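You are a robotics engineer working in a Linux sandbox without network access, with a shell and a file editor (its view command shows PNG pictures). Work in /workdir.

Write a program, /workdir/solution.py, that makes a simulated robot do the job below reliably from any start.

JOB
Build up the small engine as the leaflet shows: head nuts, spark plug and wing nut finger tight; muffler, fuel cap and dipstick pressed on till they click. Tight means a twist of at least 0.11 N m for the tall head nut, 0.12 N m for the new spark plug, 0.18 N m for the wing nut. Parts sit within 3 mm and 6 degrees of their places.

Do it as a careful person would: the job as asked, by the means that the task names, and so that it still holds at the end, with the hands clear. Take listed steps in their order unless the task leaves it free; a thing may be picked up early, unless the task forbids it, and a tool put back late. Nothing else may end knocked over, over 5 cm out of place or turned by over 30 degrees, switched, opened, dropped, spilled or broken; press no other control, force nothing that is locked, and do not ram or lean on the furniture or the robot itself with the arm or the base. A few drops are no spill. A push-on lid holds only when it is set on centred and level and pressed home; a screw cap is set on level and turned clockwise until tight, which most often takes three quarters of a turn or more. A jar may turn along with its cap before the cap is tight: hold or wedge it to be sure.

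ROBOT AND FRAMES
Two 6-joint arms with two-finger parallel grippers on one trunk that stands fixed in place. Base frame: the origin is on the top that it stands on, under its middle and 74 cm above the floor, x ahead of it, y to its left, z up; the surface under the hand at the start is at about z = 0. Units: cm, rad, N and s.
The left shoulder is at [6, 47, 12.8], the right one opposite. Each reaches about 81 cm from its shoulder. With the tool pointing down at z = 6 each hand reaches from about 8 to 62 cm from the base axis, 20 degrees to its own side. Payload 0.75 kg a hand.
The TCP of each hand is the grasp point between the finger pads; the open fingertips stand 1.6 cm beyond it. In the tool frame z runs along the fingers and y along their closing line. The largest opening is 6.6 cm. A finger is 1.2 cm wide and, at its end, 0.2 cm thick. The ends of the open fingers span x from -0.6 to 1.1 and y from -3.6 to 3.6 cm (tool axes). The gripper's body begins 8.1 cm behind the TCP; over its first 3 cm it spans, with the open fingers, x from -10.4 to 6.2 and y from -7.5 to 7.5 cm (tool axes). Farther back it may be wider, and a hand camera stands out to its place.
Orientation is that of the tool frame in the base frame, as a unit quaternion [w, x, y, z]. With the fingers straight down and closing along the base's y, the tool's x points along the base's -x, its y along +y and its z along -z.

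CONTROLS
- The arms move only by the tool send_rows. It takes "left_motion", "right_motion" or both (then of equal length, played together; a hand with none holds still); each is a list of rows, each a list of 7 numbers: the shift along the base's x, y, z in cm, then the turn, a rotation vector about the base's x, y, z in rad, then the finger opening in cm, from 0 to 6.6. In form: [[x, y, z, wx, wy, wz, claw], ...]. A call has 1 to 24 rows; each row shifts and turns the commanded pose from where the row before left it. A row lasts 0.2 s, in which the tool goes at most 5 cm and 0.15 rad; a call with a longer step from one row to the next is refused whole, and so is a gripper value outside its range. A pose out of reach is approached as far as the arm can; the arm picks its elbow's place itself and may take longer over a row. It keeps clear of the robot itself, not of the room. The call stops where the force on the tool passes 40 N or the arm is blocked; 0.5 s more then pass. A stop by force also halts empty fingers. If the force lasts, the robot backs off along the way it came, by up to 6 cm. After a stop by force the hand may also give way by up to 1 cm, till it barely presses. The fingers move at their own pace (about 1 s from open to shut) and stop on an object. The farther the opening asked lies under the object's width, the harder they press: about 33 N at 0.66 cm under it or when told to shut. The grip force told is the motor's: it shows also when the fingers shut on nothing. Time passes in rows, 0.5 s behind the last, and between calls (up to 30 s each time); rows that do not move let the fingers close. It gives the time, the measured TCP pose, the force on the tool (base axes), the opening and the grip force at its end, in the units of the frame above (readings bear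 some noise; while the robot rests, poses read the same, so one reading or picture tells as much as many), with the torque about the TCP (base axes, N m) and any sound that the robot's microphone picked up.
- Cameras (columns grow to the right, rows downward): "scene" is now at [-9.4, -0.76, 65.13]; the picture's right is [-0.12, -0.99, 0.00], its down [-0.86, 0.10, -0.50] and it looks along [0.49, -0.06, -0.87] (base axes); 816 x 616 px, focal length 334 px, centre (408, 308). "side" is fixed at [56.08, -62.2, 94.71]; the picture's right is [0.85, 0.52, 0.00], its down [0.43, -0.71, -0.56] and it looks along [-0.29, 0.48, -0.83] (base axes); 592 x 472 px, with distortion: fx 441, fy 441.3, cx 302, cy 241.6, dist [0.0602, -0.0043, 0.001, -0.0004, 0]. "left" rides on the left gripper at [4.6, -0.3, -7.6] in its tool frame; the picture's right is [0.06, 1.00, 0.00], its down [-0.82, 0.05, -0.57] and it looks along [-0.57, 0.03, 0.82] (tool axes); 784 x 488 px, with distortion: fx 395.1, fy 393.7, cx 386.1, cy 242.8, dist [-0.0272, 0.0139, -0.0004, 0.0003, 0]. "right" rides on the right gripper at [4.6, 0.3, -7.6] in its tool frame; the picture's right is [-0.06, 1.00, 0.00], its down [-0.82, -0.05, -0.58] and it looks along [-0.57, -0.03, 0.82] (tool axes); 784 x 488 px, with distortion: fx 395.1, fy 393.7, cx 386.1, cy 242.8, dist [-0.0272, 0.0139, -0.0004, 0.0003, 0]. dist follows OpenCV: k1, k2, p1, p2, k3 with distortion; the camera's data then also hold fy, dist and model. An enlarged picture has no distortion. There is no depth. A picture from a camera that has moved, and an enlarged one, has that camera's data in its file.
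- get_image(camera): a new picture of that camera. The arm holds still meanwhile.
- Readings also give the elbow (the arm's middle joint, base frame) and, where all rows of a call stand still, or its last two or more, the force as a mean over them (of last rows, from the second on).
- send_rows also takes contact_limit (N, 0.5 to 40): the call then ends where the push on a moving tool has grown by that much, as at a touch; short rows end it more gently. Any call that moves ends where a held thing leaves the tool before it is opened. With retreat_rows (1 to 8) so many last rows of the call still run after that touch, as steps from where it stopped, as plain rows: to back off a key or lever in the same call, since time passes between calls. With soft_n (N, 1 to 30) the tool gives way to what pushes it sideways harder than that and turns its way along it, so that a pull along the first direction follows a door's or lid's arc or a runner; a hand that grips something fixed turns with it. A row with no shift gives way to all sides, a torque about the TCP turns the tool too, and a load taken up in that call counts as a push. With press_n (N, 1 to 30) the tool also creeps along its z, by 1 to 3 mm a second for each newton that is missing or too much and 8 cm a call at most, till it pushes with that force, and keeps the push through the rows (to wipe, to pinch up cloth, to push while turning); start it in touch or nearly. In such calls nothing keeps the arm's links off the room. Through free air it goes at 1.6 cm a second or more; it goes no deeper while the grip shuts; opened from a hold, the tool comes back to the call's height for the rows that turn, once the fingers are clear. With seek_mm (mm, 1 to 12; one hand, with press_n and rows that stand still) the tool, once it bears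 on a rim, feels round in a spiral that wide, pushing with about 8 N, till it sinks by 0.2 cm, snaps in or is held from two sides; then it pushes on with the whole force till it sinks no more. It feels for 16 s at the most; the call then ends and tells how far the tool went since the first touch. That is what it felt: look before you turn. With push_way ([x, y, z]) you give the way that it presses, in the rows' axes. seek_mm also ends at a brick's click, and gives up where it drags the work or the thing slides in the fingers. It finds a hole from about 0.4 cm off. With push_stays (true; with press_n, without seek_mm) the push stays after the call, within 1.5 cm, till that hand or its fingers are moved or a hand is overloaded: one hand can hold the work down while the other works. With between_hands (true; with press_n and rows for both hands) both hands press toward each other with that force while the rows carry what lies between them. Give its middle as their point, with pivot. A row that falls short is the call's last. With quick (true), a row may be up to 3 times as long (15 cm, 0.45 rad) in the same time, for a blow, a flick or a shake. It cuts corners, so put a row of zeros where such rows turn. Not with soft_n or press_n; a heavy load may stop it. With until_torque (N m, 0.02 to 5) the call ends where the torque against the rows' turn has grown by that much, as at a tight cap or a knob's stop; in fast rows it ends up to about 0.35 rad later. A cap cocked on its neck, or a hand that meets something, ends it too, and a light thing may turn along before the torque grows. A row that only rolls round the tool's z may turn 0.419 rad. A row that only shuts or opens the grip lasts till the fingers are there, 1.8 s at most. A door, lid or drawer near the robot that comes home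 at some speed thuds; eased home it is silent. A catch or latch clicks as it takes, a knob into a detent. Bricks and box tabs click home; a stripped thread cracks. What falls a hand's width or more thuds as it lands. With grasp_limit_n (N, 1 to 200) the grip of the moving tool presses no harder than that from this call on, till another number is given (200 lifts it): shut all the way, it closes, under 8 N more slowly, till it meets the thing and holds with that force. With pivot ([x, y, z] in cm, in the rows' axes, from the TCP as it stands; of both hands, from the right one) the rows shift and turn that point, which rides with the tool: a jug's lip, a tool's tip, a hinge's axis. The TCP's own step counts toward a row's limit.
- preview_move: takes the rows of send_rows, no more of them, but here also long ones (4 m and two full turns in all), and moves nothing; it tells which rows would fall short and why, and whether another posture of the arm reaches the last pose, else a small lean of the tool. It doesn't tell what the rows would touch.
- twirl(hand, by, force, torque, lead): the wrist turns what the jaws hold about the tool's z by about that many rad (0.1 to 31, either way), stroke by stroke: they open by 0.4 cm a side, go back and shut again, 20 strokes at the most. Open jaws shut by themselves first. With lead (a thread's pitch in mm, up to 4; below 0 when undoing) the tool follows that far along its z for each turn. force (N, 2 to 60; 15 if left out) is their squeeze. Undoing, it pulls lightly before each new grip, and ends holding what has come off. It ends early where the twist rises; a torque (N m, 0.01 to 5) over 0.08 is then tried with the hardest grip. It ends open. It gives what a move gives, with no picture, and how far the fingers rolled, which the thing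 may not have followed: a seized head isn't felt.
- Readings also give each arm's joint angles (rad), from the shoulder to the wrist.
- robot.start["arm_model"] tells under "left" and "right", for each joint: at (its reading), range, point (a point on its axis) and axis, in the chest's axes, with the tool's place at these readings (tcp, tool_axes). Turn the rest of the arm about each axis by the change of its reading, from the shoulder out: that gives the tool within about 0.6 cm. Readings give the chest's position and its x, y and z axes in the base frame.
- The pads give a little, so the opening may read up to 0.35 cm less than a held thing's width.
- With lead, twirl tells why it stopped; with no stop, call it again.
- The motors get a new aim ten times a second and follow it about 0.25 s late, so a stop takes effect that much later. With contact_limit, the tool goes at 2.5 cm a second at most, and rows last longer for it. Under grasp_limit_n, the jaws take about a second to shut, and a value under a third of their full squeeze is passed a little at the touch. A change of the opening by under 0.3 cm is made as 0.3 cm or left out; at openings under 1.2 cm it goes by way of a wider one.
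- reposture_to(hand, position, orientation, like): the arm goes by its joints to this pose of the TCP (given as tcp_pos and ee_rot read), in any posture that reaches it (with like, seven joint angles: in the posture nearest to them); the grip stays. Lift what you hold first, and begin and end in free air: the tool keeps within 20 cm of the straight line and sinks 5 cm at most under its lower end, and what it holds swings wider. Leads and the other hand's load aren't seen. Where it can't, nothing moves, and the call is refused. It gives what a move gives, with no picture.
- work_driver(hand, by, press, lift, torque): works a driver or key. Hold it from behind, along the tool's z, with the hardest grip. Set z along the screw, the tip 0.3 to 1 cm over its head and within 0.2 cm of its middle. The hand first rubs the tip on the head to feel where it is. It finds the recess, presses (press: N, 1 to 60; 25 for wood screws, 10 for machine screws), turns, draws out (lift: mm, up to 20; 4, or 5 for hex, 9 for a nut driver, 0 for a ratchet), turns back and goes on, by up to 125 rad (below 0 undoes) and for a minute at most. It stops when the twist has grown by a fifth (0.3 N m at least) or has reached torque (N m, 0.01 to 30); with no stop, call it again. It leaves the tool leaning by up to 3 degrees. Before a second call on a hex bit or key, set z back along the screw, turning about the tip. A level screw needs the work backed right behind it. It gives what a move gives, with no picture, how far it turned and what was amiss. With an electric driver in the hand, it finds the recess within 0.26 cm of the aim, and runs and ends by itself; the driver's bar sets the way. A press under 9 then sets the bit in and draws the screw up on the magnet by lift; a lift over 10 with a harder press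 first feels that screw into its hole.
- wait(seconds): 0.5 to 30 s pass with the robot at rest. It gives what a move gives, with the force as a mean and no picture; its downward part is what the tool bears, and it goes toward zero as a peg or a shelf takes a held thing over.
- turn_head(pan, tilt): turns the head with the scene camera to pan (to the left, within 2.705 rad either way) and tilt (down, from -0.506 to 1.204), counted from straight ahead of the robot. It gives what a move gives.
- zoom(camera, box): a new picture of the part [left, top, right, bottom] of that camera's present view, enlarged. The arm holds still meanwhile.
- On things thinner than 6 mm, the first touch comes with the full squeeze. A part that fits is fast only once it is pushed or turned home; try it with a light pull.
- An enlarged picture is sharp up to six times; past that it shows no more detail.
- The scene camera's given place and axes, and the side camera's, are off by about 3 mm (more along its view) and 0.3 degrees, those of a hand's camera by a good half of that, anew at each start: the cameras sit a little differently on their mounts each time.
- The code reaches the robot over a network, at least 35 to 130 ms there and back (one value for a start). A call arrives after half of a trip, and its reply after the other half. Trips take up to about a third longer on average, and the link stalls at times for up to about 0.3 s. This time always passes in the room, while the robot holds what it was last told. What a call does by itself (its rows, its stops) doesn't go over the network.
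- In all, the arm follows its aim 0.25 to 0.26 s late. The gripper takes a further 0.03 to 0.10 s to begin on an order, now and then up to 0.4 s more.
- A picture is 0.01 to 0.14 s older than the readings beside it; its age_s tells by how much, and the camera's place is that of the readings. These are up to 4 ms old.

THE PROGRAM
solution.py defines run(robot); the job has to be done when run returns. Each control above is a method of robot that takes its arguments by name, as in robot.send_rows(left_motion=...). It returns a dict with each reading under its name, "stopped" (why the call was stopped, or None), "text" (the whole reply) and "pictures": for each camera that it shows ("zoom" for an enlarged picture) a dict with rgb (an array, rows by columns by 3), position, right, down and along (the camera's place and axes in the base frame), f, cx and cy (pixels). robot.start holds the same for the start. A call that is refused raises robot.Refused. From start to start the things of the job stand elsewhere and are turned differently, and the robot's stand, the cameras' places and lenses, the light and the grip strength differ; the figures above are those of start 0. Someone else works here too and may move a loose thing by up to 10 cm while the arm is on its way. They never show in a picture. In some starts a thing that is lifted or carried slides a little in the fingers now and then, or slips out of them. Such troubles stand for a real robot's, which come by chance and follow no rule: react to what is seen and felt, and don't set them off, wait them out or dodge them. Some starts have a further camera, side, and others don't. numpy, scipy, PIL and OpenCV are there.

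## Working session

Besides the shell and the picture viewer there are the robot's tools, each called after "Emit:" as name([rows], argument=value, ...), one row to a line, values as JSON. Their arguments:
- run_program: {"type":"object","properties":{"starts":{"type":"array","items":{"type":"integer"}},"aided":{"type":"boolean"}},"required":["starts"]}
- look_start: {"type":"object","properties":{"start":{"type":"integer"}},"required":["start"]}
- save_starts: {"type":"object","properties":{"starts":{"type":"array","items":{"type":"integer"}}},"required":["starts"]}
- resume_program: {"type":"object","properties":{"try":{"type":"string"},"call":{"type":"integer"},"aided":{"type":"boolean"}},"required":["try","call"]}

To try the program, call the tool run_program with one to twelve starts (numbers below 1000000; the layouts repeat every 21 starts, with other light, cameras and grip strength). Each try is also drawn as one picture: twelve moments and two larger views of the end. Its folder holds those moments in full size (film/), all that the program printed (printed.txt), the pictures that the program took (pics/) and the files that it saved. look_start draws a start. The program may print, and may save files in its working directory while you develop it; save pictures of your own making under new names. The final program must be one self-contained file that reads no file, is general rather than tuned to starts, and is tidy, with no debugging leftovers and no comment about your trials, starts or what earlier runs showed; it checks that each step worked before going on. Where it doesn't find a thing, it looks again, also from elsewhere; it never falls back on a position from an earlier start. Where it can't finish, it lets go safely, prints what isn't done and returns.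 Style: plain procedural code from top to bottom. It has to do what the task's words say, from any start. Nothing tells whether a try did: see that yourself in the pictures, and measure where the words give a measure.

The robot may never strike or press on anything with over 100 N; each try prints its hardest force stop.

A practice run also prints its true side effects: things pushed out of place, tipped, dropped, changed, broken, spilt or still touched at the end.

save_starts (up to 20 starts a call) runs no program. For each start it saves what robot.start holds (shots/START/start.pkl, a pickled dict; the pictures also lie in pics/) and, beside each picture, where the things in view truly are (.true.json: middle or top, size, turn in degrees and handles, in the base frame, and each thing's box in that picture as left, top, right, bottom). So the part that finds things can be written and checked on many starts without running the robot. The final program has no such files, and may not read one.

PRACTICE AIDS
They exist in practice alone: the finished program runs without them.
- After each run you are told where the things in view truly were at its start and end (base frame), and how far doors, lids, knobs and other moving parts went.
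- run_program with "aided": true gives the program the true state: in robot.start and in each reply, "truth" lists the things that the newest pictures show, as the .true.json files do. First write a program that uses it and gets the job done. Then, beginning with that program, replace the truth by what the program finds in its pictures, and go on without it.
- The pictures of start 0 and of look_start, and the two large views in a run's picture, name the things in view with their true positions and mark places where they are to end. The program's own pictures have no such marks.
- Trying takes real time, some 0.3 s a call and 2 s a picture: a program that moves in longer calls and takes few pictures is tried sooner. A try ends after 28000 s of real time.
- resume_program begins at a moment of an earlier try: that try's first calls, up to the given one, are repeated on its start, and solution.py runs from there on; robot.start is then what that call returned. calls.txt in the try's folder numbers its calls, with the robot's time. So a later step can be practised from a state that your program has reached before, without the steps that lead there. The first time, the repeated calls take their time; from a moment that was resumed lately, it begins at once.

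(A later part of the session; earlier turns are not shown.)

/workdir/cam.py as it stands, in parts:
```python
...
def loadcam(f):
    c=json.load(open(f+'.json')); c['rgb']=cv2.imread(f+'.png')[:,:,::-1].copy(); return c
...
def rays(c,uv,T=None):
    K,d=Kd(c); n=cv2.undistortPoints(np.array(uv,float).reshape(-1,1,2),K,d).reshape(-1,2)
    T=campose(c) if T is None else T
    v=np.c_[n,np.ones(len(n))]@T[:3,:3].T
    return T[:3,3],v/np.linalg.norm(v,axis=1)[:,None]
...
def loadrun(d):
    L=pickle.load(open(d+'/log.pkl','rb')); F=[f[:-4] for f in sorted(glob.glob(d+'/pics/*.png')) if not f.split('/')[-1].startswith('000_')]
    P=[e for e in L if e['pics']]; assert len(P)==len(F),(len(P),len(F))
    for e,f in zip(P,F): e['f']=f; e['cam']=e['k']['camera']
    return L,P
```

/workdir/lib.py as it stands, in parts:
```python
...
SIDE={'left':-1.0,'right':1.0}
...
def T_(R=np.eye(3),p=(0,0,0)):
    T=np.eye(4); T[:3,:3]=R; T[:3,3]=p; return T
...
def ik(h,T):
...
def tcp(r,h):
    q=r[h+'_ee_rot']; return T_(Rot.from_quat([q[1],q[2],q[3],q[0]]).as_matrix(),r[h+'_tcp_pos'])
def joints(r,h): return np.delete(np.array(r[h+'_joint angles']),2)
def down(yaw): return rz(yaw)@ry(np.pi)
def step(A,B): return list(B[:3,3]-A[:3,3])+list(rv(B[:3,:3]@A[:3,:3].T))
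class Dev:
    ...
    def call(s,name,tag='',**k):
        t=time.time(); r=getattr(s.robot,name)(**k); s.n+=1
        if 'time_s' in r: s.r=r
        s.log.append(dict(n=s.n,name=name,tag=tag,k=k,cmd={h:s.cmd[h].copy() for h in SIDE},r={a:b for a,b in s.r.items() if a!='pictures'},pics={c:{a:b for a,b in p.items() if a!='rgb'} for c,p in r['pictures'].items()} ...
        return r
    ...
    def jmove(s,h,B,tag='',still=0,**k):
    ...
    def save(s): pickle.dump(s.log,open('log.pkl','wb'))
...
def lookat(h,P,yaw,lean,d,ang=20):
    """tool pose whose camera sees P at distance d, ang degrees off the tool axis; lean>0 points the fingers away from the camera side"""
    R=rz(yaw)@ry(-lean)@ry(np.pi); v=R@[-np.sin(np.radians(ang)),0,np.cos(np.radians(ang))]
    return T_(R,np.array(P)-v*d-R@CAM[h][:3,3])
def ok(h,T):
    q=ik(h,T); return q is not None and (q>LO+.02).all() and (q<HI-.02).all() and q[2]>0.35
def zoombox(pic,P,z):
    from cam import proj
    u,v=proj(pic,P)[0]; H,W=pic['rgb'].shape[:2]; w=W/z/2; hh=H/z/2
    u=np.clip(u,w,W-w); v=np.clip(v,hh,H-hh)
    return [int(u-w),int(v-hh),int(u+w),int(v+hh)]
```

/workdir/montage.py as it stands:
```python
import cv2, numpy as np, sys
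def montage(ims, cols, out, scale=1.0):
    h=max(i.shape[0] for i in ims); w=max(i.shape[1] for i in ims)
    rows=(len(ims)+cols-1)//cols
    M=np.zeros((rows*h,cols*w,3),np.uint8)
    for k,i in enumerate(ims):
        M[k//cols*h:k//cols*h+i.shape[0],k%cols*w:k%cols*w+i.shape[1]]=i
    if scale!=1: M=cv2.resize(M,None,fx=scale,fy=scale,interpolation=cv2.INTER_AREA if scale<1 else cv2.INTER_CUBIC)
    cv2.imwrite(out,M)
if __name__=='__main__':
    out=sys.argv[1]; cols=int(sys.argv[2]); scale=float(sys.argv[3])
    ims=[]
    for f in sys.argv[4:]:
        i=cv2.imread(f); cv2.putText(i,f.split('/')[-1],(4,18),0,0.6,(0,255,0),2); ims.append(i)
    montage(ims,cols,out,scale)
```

View /workdir/v/b.png

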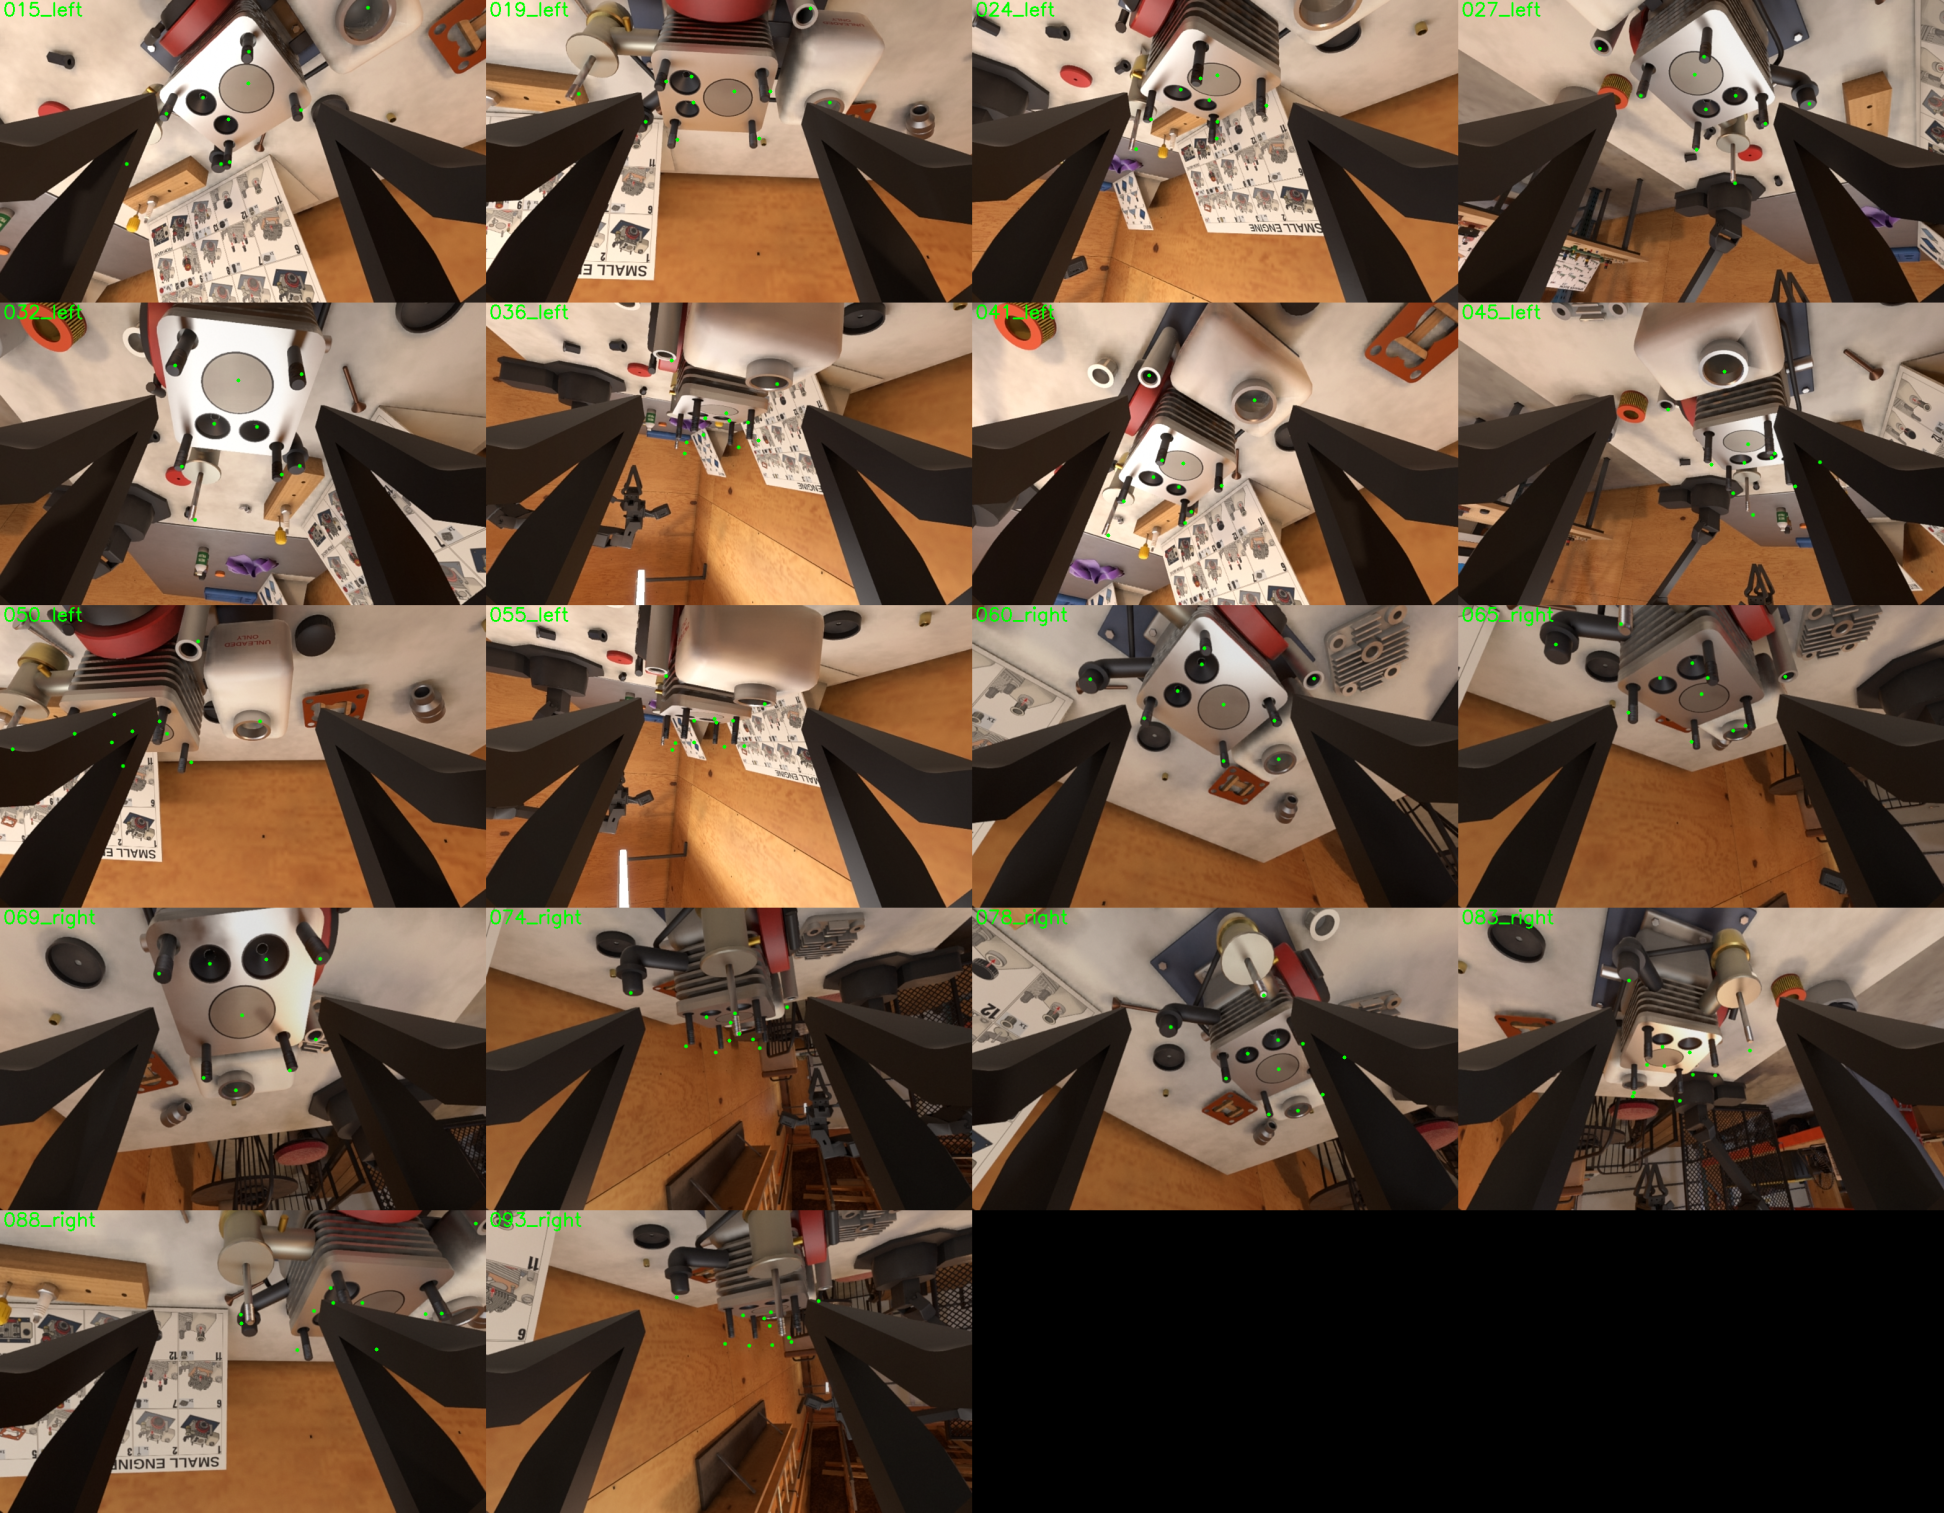

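```bash
cd /workdir; python3 -c "
from cam import *
for s,pts in ((2,{'muf':(832+60-700,182+60,2.1),'cap':(808+60-700,275+60,1)}),(7,{'muf':(155+60,340+60,2.1)})):
    c=loadcam(f'shots/{s}/pics/000_scene')
    for n,(u,v,z) in pts.items():
        p,d=rays(c,[(u,v)]); print(s,n,p+d[0]*(z-p[2])/d[0,2])
for s in (2,7):
    d=json.load(open(f'shots/{s}/pics/000_scene.true.json'))
    print([(t['name'],t['centre'],t['yaw']) for t in [v for v in d.values() if isinstance(v,list)][0]])
"
```

```text
2 muf [46.34576718 41.53689094  2.1       ]
2 cap [25.78601299 41.31006768  1.        ]
7 muf [12.31899963 28.85680653  2.1       ]
[('intake valve', [13.8, -14.3, 0.7], -143.0), ('exhaust valve', [5.5, -32.0, 0.7], 61.0), ('dowel sleeve', [22.7, 49.7, 0.7], 29.0), ('copper head gasket', [42.1, 23.5, 1.3], -91.0), ('cylinder head', [52.9, 3.6, 1.5], 77.0), ('air cleaner pan', [13.3, 6.9, 0.7], 58.0), ('pleated element', [30.4, -30.1, 1.8], 77.0), ('air cleaner lid', [31.9, -48.7, 0.6], 132.0), ('tank strainer', [23.4, 21.3, 1.6], -158.0), ('tall head nut', [31.8, -17.8, 0.9], -49.0), ('tall head nut', [43.0, -43.2, 0.9], -35.0), ('tall head nut', [24.3, -31.9, 0.9], 65.0), ('tall head nut', [23.7, -15.0, 0.9], -91.0), ('new spark plug', [45.3, -21.7, 6.4], -89.0), ('wing nut', [39.9, -36.8, 0.8], 173.0), ('muffler', [46.3, 40.7, 2.1], -106.0)]
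[('intake valve', [23.4, -17.6, 0.7], 171.0), ('exhaust valve', [16.2, -31.2, 0.7], 114.0), ('dowel sleeve', [22.2, 38.4, 0.7], -106.0), ('dowel sleeve', [45.7, 21.0, 0.7], 84.0), ('copper head gasket', [51.3, 30.1, 1.3], -79.0), ('cylinder head', [29.8, 26.5, 1.5], 40.0), ('air cleaner pan', [53.4, 7.6, 0.7], -50.0), ('pleated element', [51.8, -1.6, 1.8], -86.0), ('air cleaner lid', [10.3, -18.6, 0.6], -50.0), ('tank strainer', [43.3, 40.8, 1.6], 179.0), ('tall head nut', [25.5, -33.8, 0.9], -103.0), ('tall head nut', [45.2, -2.2, 0.9], -62.0), ('tall head nut', [44.9, -43.0, 0.9], 172.0), ('tall head nut', [38.7, -44.5, 0.9], -69.0), ('new spark plug', [35.4, -26.2, 6.4], -74.0), ('wing nut', [29.9, -44.7, 0.8], 1.0)]
```

```bash
cd /workdir; cat > solution.py <<'E'
import sys; sys.path.insert(0,'/workdir')
from lib import *
def run(robot):
    D=Dev(robot); t0=time.time(); r=np.radians
    park={'left':T_(down(0),[22,45,25]),'right':T_(down(0),[22,-45,25])}
    for h in SIDE: D.jmove(h,park[h])
    if robot.start['left_tcp_pos'][1]>40:
        J=[('right','intake',[13.8,-14.3,.7],4,[60,130]),('right','exhaust',[5.5,-32,.7],4,[60,150]),('right','nut',[24.3,-31.9,.9],6,[10,80]),('right','element',[30.4,-30.1,1.8],4,[-10]),('right','lid',[31.9,-48.7,.6],4,[0]),('right','wing',[39.9,-36.8,.8],6,[-30,30]),('right','plug',[45.3,-21.7,6.4],3,[10]),('right','dip',[45.3,-27,9],2.5,[10]),
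           ('left','pan',[13.3,6.9,.7],4,[-80]),('left','strainer',[23.4,21.3,1.6],5,[-50]),('left','cap',[25.8,41.3,1],5,[0]),('left','dowel',[22.7,49.7,.7],6,[-20]),('left','muf',[46.3,40.7,2.1],3,[-30,30])]
    else:
        J=[('left','head',[29.8,26.5,1.5],2.2,[-10,-80]),('left','gasket',[51.3,30.1,1.3],2.2,[-10,-60]),('left','muf',[12.3,28.9,2.1],3,[-40,-150])]
    for h,n,P,z,yaws in J:
        for yaw,lean in [(yaws[0],-18)]+[(y,l) for y in yaws for l in (15,48)]:
            T=lookat(h,P,r(yaw),r(lean),22 if n not in('plug','dip') else 25)
            U=T.copy(); U[2,3]+=6
            if not ok(h,T) or not ok(h,U): print('skip',h,n,yaw,lean); continue
            if abs(ik(h,T)[3])>1.4 or ik(h,T)[4]<0.25: print('skip2',h,n,yaw,lean); continue
            V=D.cmd[h].copy(); V[2,3]=max(V[2,3],16)
            if ok(h,V) and V[2,3]>D.cmd[h][2,3]: D.jmove(h,V)
            D.jmove(h,U); D.jmove(h,T,still=2)
            p=D.call('get_image',camera=h,tag='v_'+n)['pictures'][h]
            D.call('zoom',camera=h,box=zoombox(p,P,z*0.8),tag='z_'+n)
    D.save(); print(time.time()-t0)
E
```

```text
(no output)
```

Emit:
run_program(starts=[2,7], aided=true)

```text
start 2: the program ran to its end; ended at 198 s after 231 calls; force stops 0; side effects: none; picture: runs/006_start2/film.png
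truly, at the start (base frame, cm): intake valve middle [13.8, -14.3, 0.7], turned -143.0 degrees; exhaust valve middle [5.5, -32.0, 0.7], turned 61.0 degrees; dowel sleeve middle [22.7, 49.7, 0.7], turned 29.0 degrees; copper head gasket middle [42.1, 23.5, 1.3], turned -91.0 degrees; cylinder head middle [52.9, 3.6, 1.5], turned 77.0 degrees; air cleaner pan middle [13.3, 6.9, 0.7], turned 58.0 degrees; pleated element middle [30.4, -30.1, 1.8], turned 77.0 degrees; air cleaner lid middle [31.9, -48.7, 0.6], turned 132.0 degrees; tank strainer middle [23.4, 21.3, 1.6], turned -158.0 degrees; tall head nut middle [31.8, -17.8, 0.9], turned -49.0 degrees; tall head nut middle [43.0, -43.2, 0.9], turned -35.0 degrees; tall head nut middle [24.3, -31.9, 0.9], turned 65.0 degrees; tall head nut middle [23.7, -15.0, 0.9], turned -91.0 degrees; new spark plug middle [45.3, -21.7, 6.4], turned -89.0 degrees; wing nut middle [39.9, -36.8, 0.8], turned 173.0 degrees; muffler middle [46.3, 40.7, 2.1], turned -106.0 degrees
truly, at the end (base frame, cm): intake valve middle [13.8, -14.3, 0.7], turned -143.0 degrees; exhaust valve middle [5.5, -32.0, 0.7], turned 61.0 degrees; dowel sleeve middle [22.7, 49.7, 0.7], turned 29.0 degrees; copper head gasket middle [42.1, 23.5, 1.3], turned -91.0 degrees; cylinder head middle [52.9, 3.6, 1.5], turned 77.0 degrees; air cleaner pan middle [13.3, 6.9, 0.7], turned 58.0 degrees; pleated element middle [30.4, -30.1, 1.8], turned 77.0 degrees; air cleaner lid middle [31.9, -48.7, 0.6], turned 132.0 degrees; tank strainer middle [23.4, 21.3, 1.6], turned -158.0 degrees; tall head nut middle [31.8, -17.8, 0.9], turned -49.0 degrees; tall head nut middle [43.0, -43.2, 0.9], turned -35.0 degrees; tall head nut middle [24.3, -31.9, 0.9], turned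 65.0 degrees; tall head nut middle [23.7, -15.0, 0.9], turned -91.0 degrees; new spark plug middle [45.3, -21.7, 6.4], turned -89.0 degrees; wing nut middle [39.9, -36.8, 0.8], turned 173.0 degrees; muffler middle [46.3, 40.7, 2.1], turned -106.0 degrees
skip right plug 10 -18
skip right dip 10 -18
skip2 left pan -80 48
205.04780769348145

start 7: the program ran to its end; ended at 62 s after 61 calls; force stops 0; side effects: none; picture: runs/006_start7/film.png
truly, at the start (base frame, cm): intake valve middle [23.4, -17.6, 0.7], turned 171.0 degrees; exhaust valve middle [16.2, -31.2, 0.7], turned 114.0 degrees; dowel sleeve middle [22.2, 38.4, 0.7], turned -106.0 degrees; dowel sleeve middle [45.7, 21.0, 0.7], turned 84.0 degrees; copper head gasket middle [51.3, 30.1, 1.3], turned -79.0 degrees; cylinder head middle [29.8, 26.5, 1.5], turned 40.0 degrees; air cleaner pan middle [53.4, 7.6, 0.7], turned -50.0 degrees; pleated element middle [51.8, -1.6, 1.8], turned -86.0 degrees; air cleaner lid middle [10.3, -18.6, 0.6], turned -50.0 degrees; tank strainer middle [43.3, 40.8, 1.6], turned 179.0 degrees; tall head nut middle [25.5, -33.8, 0.9], turned -103.0 degrees; tall head nut middle [45.2, -2.2, 0.9], turned -62.0 degrees; tall head nut middle [44.9, -43.0, 0.9], turned 172.0 degrees; tall head nut middle [38.7, -44.5, 0.9], turned -69.0 degrees; new spark plug middle [35.4, -26.2, 6.4], turned -74.0 degrees; wing nut middle [29.9, -44.7, 0.8], turned 1.0 degrees
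truly, at the end (base frame, cm): intake valve middle [23.4, -17.6, 0.7], turned 171.0 degrees; exhaust valve middle [16.2, -31.2, 0.7], turned 114.0 degrees; dowel sleeve middle [22.2, 38.4, 0.7], turned -106.0 degrees; copper head gasket middle [51.3, 30.1, 1.3], turned -79.0 degrees; cylinder head middle [29.8, 26.5, 1.5], turned 40.0 degrees; air cleaner pan middle [53.4, 7.6, 0.7], turned -50.0 degrees; pleated element middle [51.8, -1.6, 1.8], turned -86.0 degrees; air cleaner lid middle [10.3, -18.6, 0.6], turned -50.0 degrees; tank strainer middle [43.3, 40.8, 1.6], turned 179.0 degrees; tall head nut middle [25.5, -33.8, 0.9], turned -103.0 degrees; tall head nut middle [45.2, -2.2, 0.9], turned -62.0 degrees; tall head nut middle [44.9, -43.0, 0.9], turned 172.0 degrees; tall head nut middle [38.7, -44.5, 0.9], turned -69.0 degrees; new spark plug middle [35.4, -26.2, 6.4], turned -74.0 degrees; wing nut middle [29.9, -44.7, 0.8], turned 1.0 degrees; muffler middle [12.5, 28.3, 2.1], turned 39.0 degrees
skip left gasket -10 -18
skip2 left gasket -10 48
skip left muf -40 48
62.67748403549194
```

```bash
cd /workdir; python3 -c "
from cam import *
from montage import montage
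A=[]
for d in ('runs/006_start2','runs/006_start7'):
    L,P=loadrun(d)
    for e in P:
        if e['tag'][0]=='z':
            c=loadcam(e['f']); i=c['rgb'][:,92:692,::-1].copy(); cv2.putText(i,e['f'].split('/')[-1][:3]+e['tag'],(5,25),0,1,(0,255,0),2); A.append((e['tag'][2:],i))
montage([i for n,i in A if n in('intake','exhaust','nut','wing')],5,'v/c1.png',0.66)
montage([i for n,i in A if n in('element','lid','pan','strainer','cap','dowel','plug')][:20],5,'v/c2.png',0.66)
montage([i for n,i in A if n in('dip','muf','head','gasket')],5,'v/c3.png',0.66)
"
```

```text
(no output)
```

View /workdir/v/c1.png

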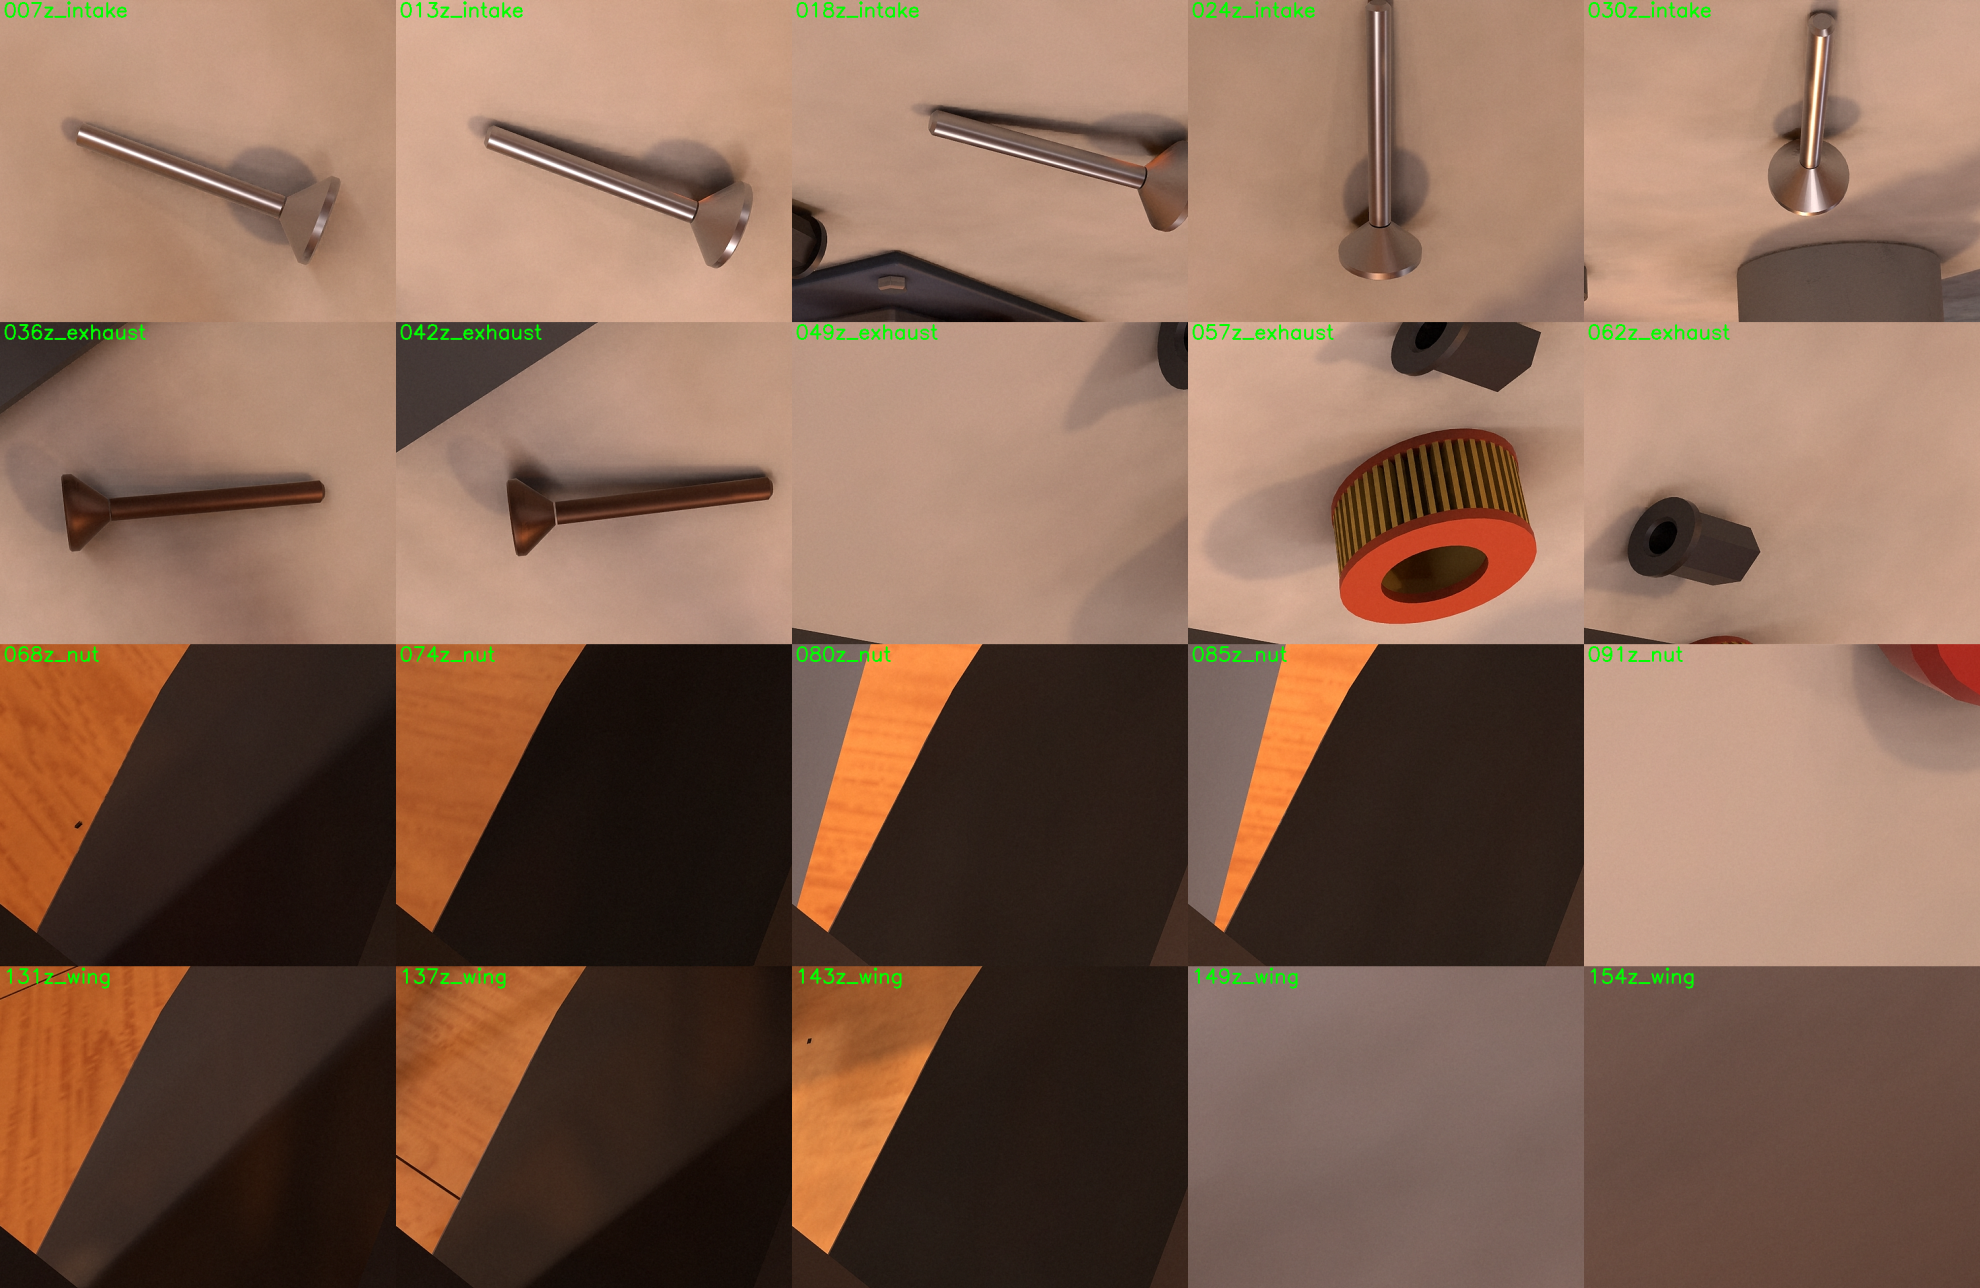

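View /workdir/v/c2.png

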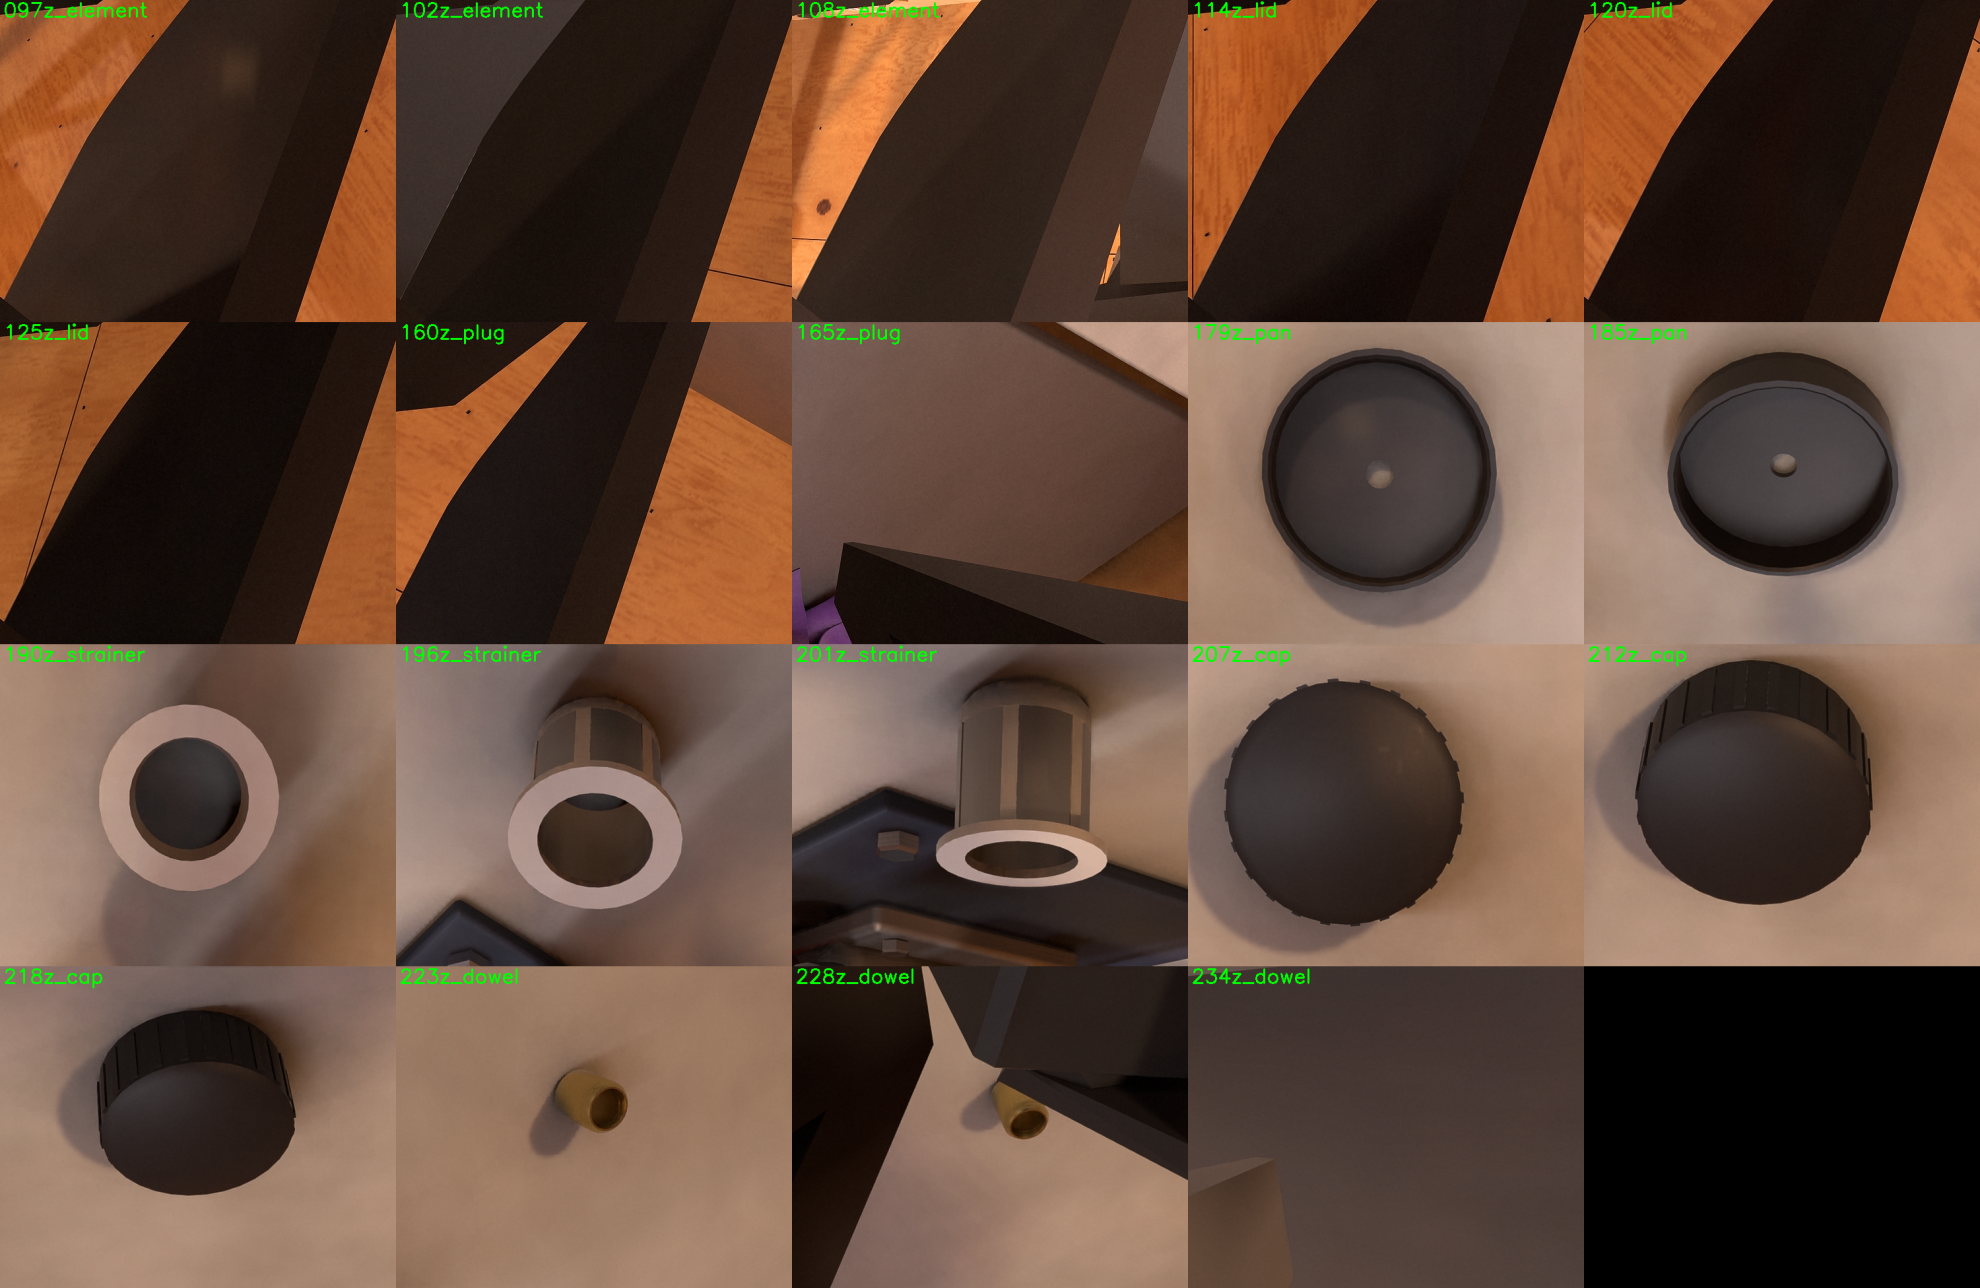

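View /workdir/v/c3.png

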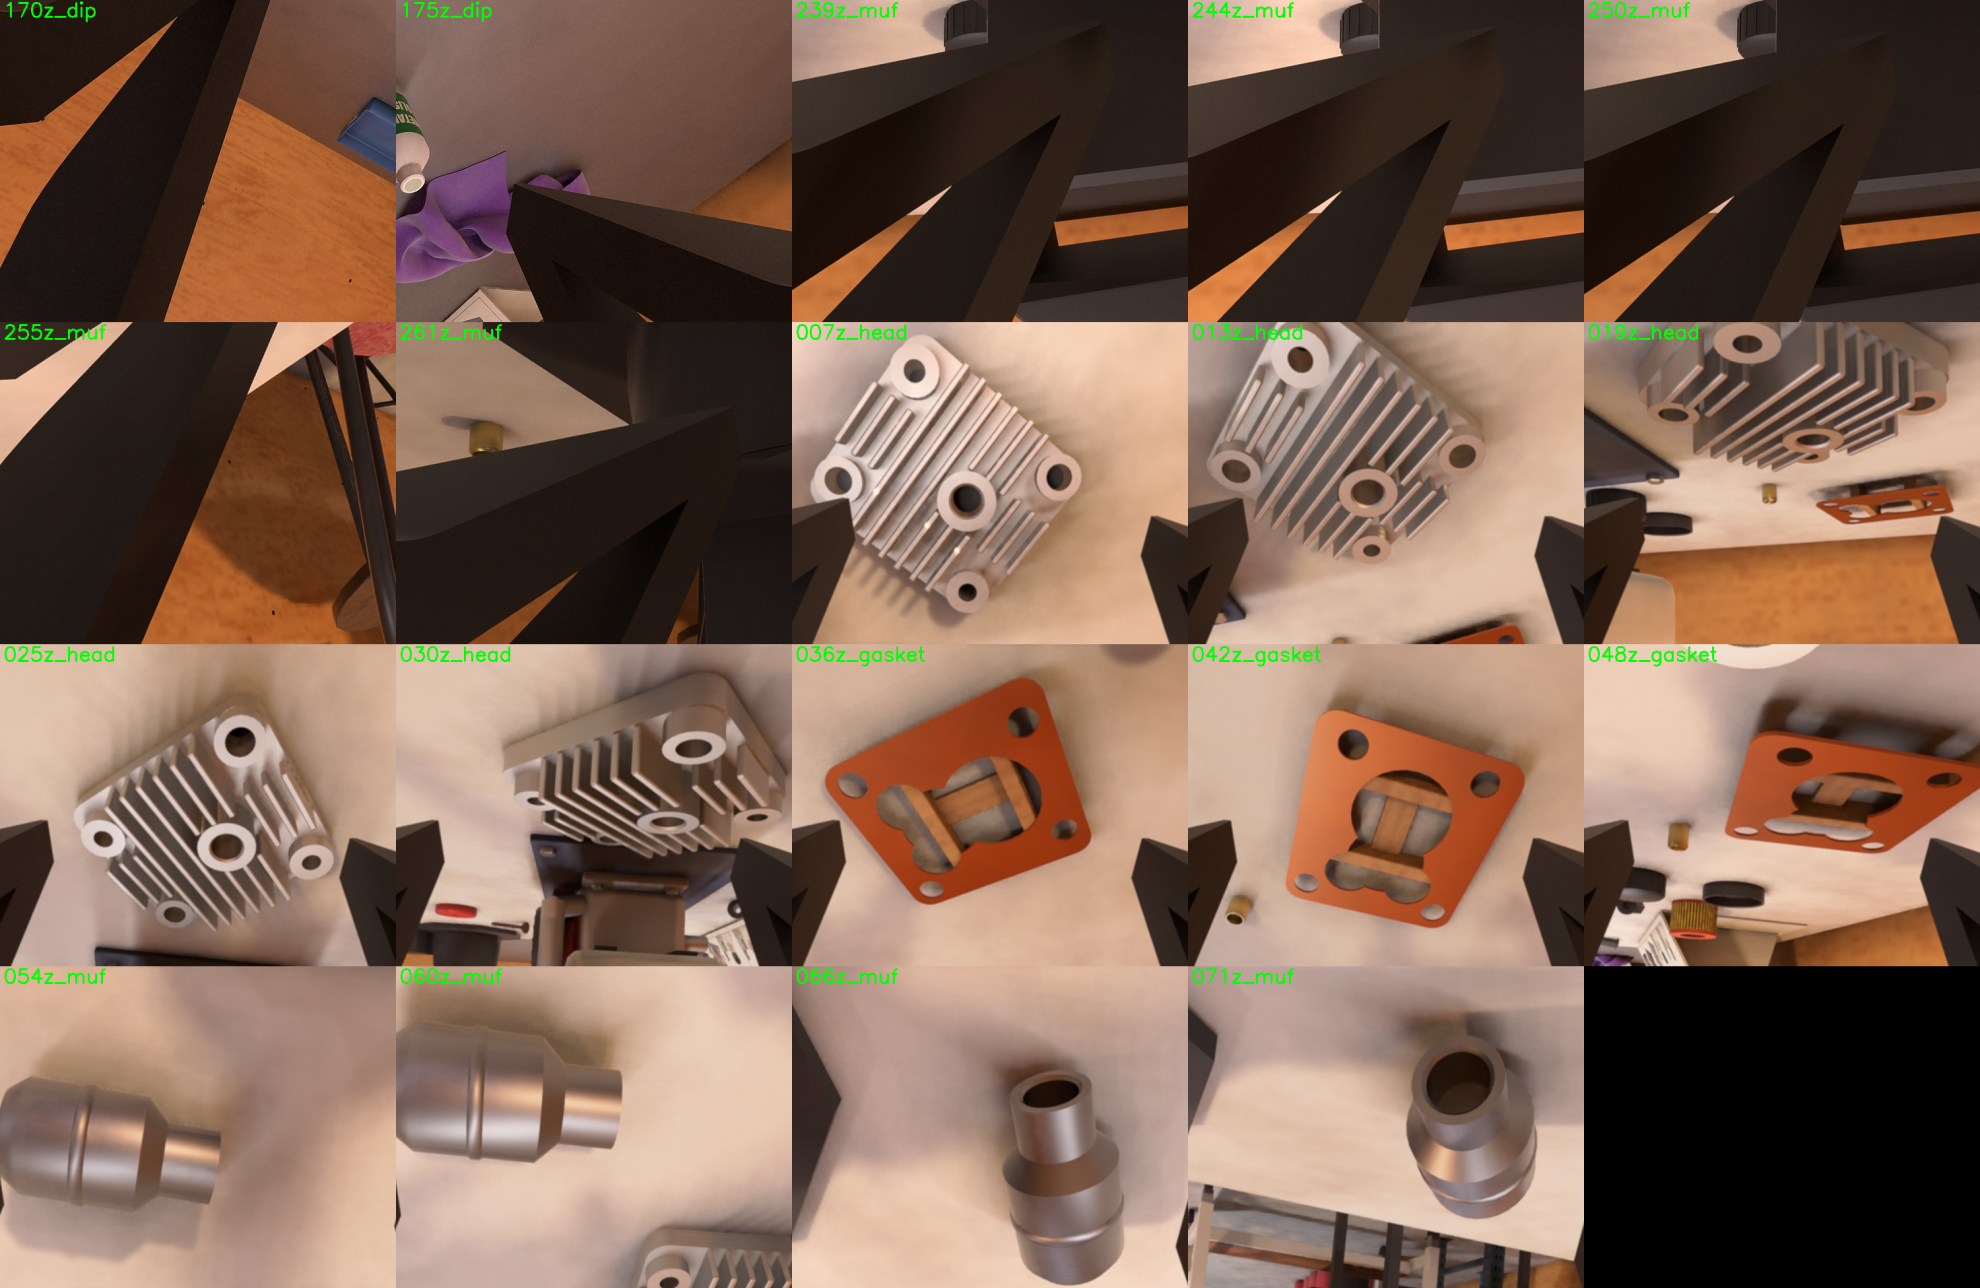

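```bash
cd /workdir; python3 -c "
from cam import *
L,P=loadrun('runs/006_start2')
last={'left':0,'right':0}
for e in L:
    if e['name']=='send_rows':
        h='left' if 'left_motion' in e['k'] else 'right'
        d=np.array(step(tcp(e['r'],h),e['cmd'][h])); n=np.linalg.norm(d[:3])
        if abs(n-last[h])>1: print(e['n'],h,d.round(2),e['cmd'][h][:3,3].round(1),ik(h,e['cmd'][h]).round(2),joints(e['r'],h),e['r']['stopped'],[l for l in e['r']['text'].split('\n') if not l.startswith(('left_','right_','time','chest','head')) and 'allow' not in l], [k for k in e['r'] if not k.startswith(('left_','right_','time','chest','head')) and 'allow' not in k])
        last[h]=n
" | cut -c1-600 | head -12
```

```text
38 right [ -3.96 -10.88  -1.79  -0.16   0.06  -1.6 ] [ 10.4 -54.2  13.6] [-0.19 -0.76  2.58 -0.32  1.69  2.07] [ 1.117 -0.904  2.536 -0.298  1.669  1.747] None ["right hand out of reach, approached as far as the arm can: row 13 (row 13: the arm would meet the robot's body; short by 0.8 cm and 0.087 rad)"] ['stopped', 'text', 'right hand out of reach, approached as far as the arm can', 'truth']
39 right [-14.41   1.08  -2.07   0.22  -0.55   1.68] [ -0.1 -42.3  13.3] [-2.6  -0.54  2.63 -0.38  1.8   2.7 ] [ 1.117 -0.904  2.536 -0.298  1.669  1.747] None ["right hand out of reach, approached as far as the arm can: row 1 (row 1: the arm would meet the robot's body; short by 1.0 cm and 0.14 rad)"] ['stopped', 'text', 'right hand out of reach, approached as far as the arm can', 'truth']
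40 right [-14.41   1.09  -8.06   0.22  -0.55   1.68] [ -0.1 -42.3   7.3] [-2.6  -0.33  2.75 -0.37  1.5   2.81] [ 1.117 -0.904  2.538 -0.298  1.669  1.747] None ["right hand out of reach, approached as far as the arm can: row 1 (row 1: the arm would meet the robot's body; short by 3.1 cm and 0.0 rad)"] ['stopped', 'text', 'right hand out of reach, approached as far as the arm can', 'truth']
44 right [-7.28 -8.14 -8.66  0.67  0.68 -1.77] [  6.3 -53.8  15.2] [-1.17 -0.67  2.48 -0.12  1.79  0.76] [ 1.909 -1.021  2.36  -0.487  2.192  1.888] None ['right hand out of reach, approached as far as the arm can: row 5 (row 5: joint 5 at its end (1 is at the shoulder); short by 0.8 cm and 0.122 rad)'] ['stopped', 'text', 'right hand out of reach, approached as far as the arm can', 'truth']
45 right [ 1.49  4.16 -6.68  0.    0.7   1.53] [ 15.6 -41.4  17.1] [ 0.25 -0.74  2.39  0.15  1.66 -1.12] [ 1.948 -1.044  2.372 -0.515  2.19   1.866] None ['right hand out of reach, approached as far as the arm can: row 1 (row 1: joint 5 at its end (1 is at the shoulder); short by 0.2 cm and 0.07 rad)'] ['stopped', 'text', 'right hand out of reach, approached as far as the arm can', 'truth']
46 right [-3.06 10.21 -5.2  -0.37  0.31  2.67] [ 11.  -34.8  18.6] [ 0.79 -0.77  2.36  0.25  1.61 -1.83] [ 2.032 -1.056  2.372 -0.522  2.192  1.871] None ['right hand out of reach, approached as far as the arm can: row 1 (row 1: joint 5 at its end (1 is at the shoulder); short by 0.4 cm and 0.07 rad)'] ['stopped', 'text', 'right hand out of reach, approached as far as the arm can', 'truth']
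47 right [-3.05 10.07 -7.45 -0.37  0.31  2.67] [ 11.  -34.8  12.6] [ 0.79 -0.73  2.55  0.26  1.4  -1.88] [ 2.033 -1.08   2.506 -0.492  2.1    1.932] None ["right hand out of reach, approached as far as the arm can: row 2 (row 2: the arm would meet the robot's body; short by 2.2 cm and 0.0 rad)"] ['stopped', 'text', 'right hand out of reach, approached as far as the arm can', 'truth']
56 right [ 1.02 13.85 -4.56  1.2   0.36  1.05] [ 25.6 -32.   20.2] [ 0.56 -0.18  1.89  0.12  1.72  0.39] [ 0.497 -0.108  1.936 -0.501  2.189  1.571] None ['right hand out of reach, approached as far as the arm can: row 12 (row 12: joint 5 at its end (1 is at the shoulder); short by 0.4 cm and 0.07 rad)'] ['stopped', 'text', 'right hand out of reach, approached as far as the arm can', 'truth']
67 right [ -1.87  13.53 -11.56   0.06  -0.15   1.67] [ 12.9 -34.2   7.5] [ 2.22 -0.47  2.83 -0.75  1.33  2.45] [ 0.948 -0.635  2.445 -0.422  1.979  2.349] None ["right hand out of reach, approached as far as the arm can: row 1 (row 1: the arm would meet the robot's body; short by 2.9 cm and 0.0 rad)"] ['stopped', 'text', 'right hand out of reach, approached as far as the arm can', 'truth']
70 right [-1.71 13.21 -9.21  0.06 -0.15  1.67] [ 12.9 -34.2  16. ] [ 2.22 -0.73  2.63 -0.73  1.67  2.14] [ 0.976 -0.66   2.251 -0.466  2.187  2.271] None ['right hand out of reach, approached as far as the arm can: row 3 (row 3: joint 5 at its end (1 is at the shoulder); short by 2.0 cm and 0.017 rad)'] ['stopped', 'text', 'right hand out of reach, approached as far as the arm can', 'truth']
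71 right [ 8.71  9.4  -6.54  0.2   0.73  2.76] [ 23.5 -38.1  18.8] [ 0.23 -0.63  2.28  0.24  1.39 -1.2 ] [ 0.972 -0.649  2.251 -0.482  2.189  2.257] None ['right hand out of reach, approached as far as the arm can: row 1 (row 1: joint 5 at its end (1 is at the shoulder); short by 0.6 cm and 0.105 rad)'] ['stopped', 'text', 'right hand out of reach, approached as far as the arm can', 'truth']
81 right [14.6  20.69 -3.33  1.15 -0.12  1.27] [ 31.6 -30.6  21.1] [ 0.45 -0.02  1.69  0.18  1.73  0.63] [ 0.099 -0.351  2.11  -0.337  2.189  1.738] None ['right hand out of reach, approached as far as the arm can: row 7 (row 7: joint 5 at its end (1 is at the shoulder); short by 0.6 cm and 0.087 rad)'] ['stopped', 'text', 'right hand out of reach, approached as far as the arm can', 'truth']
```

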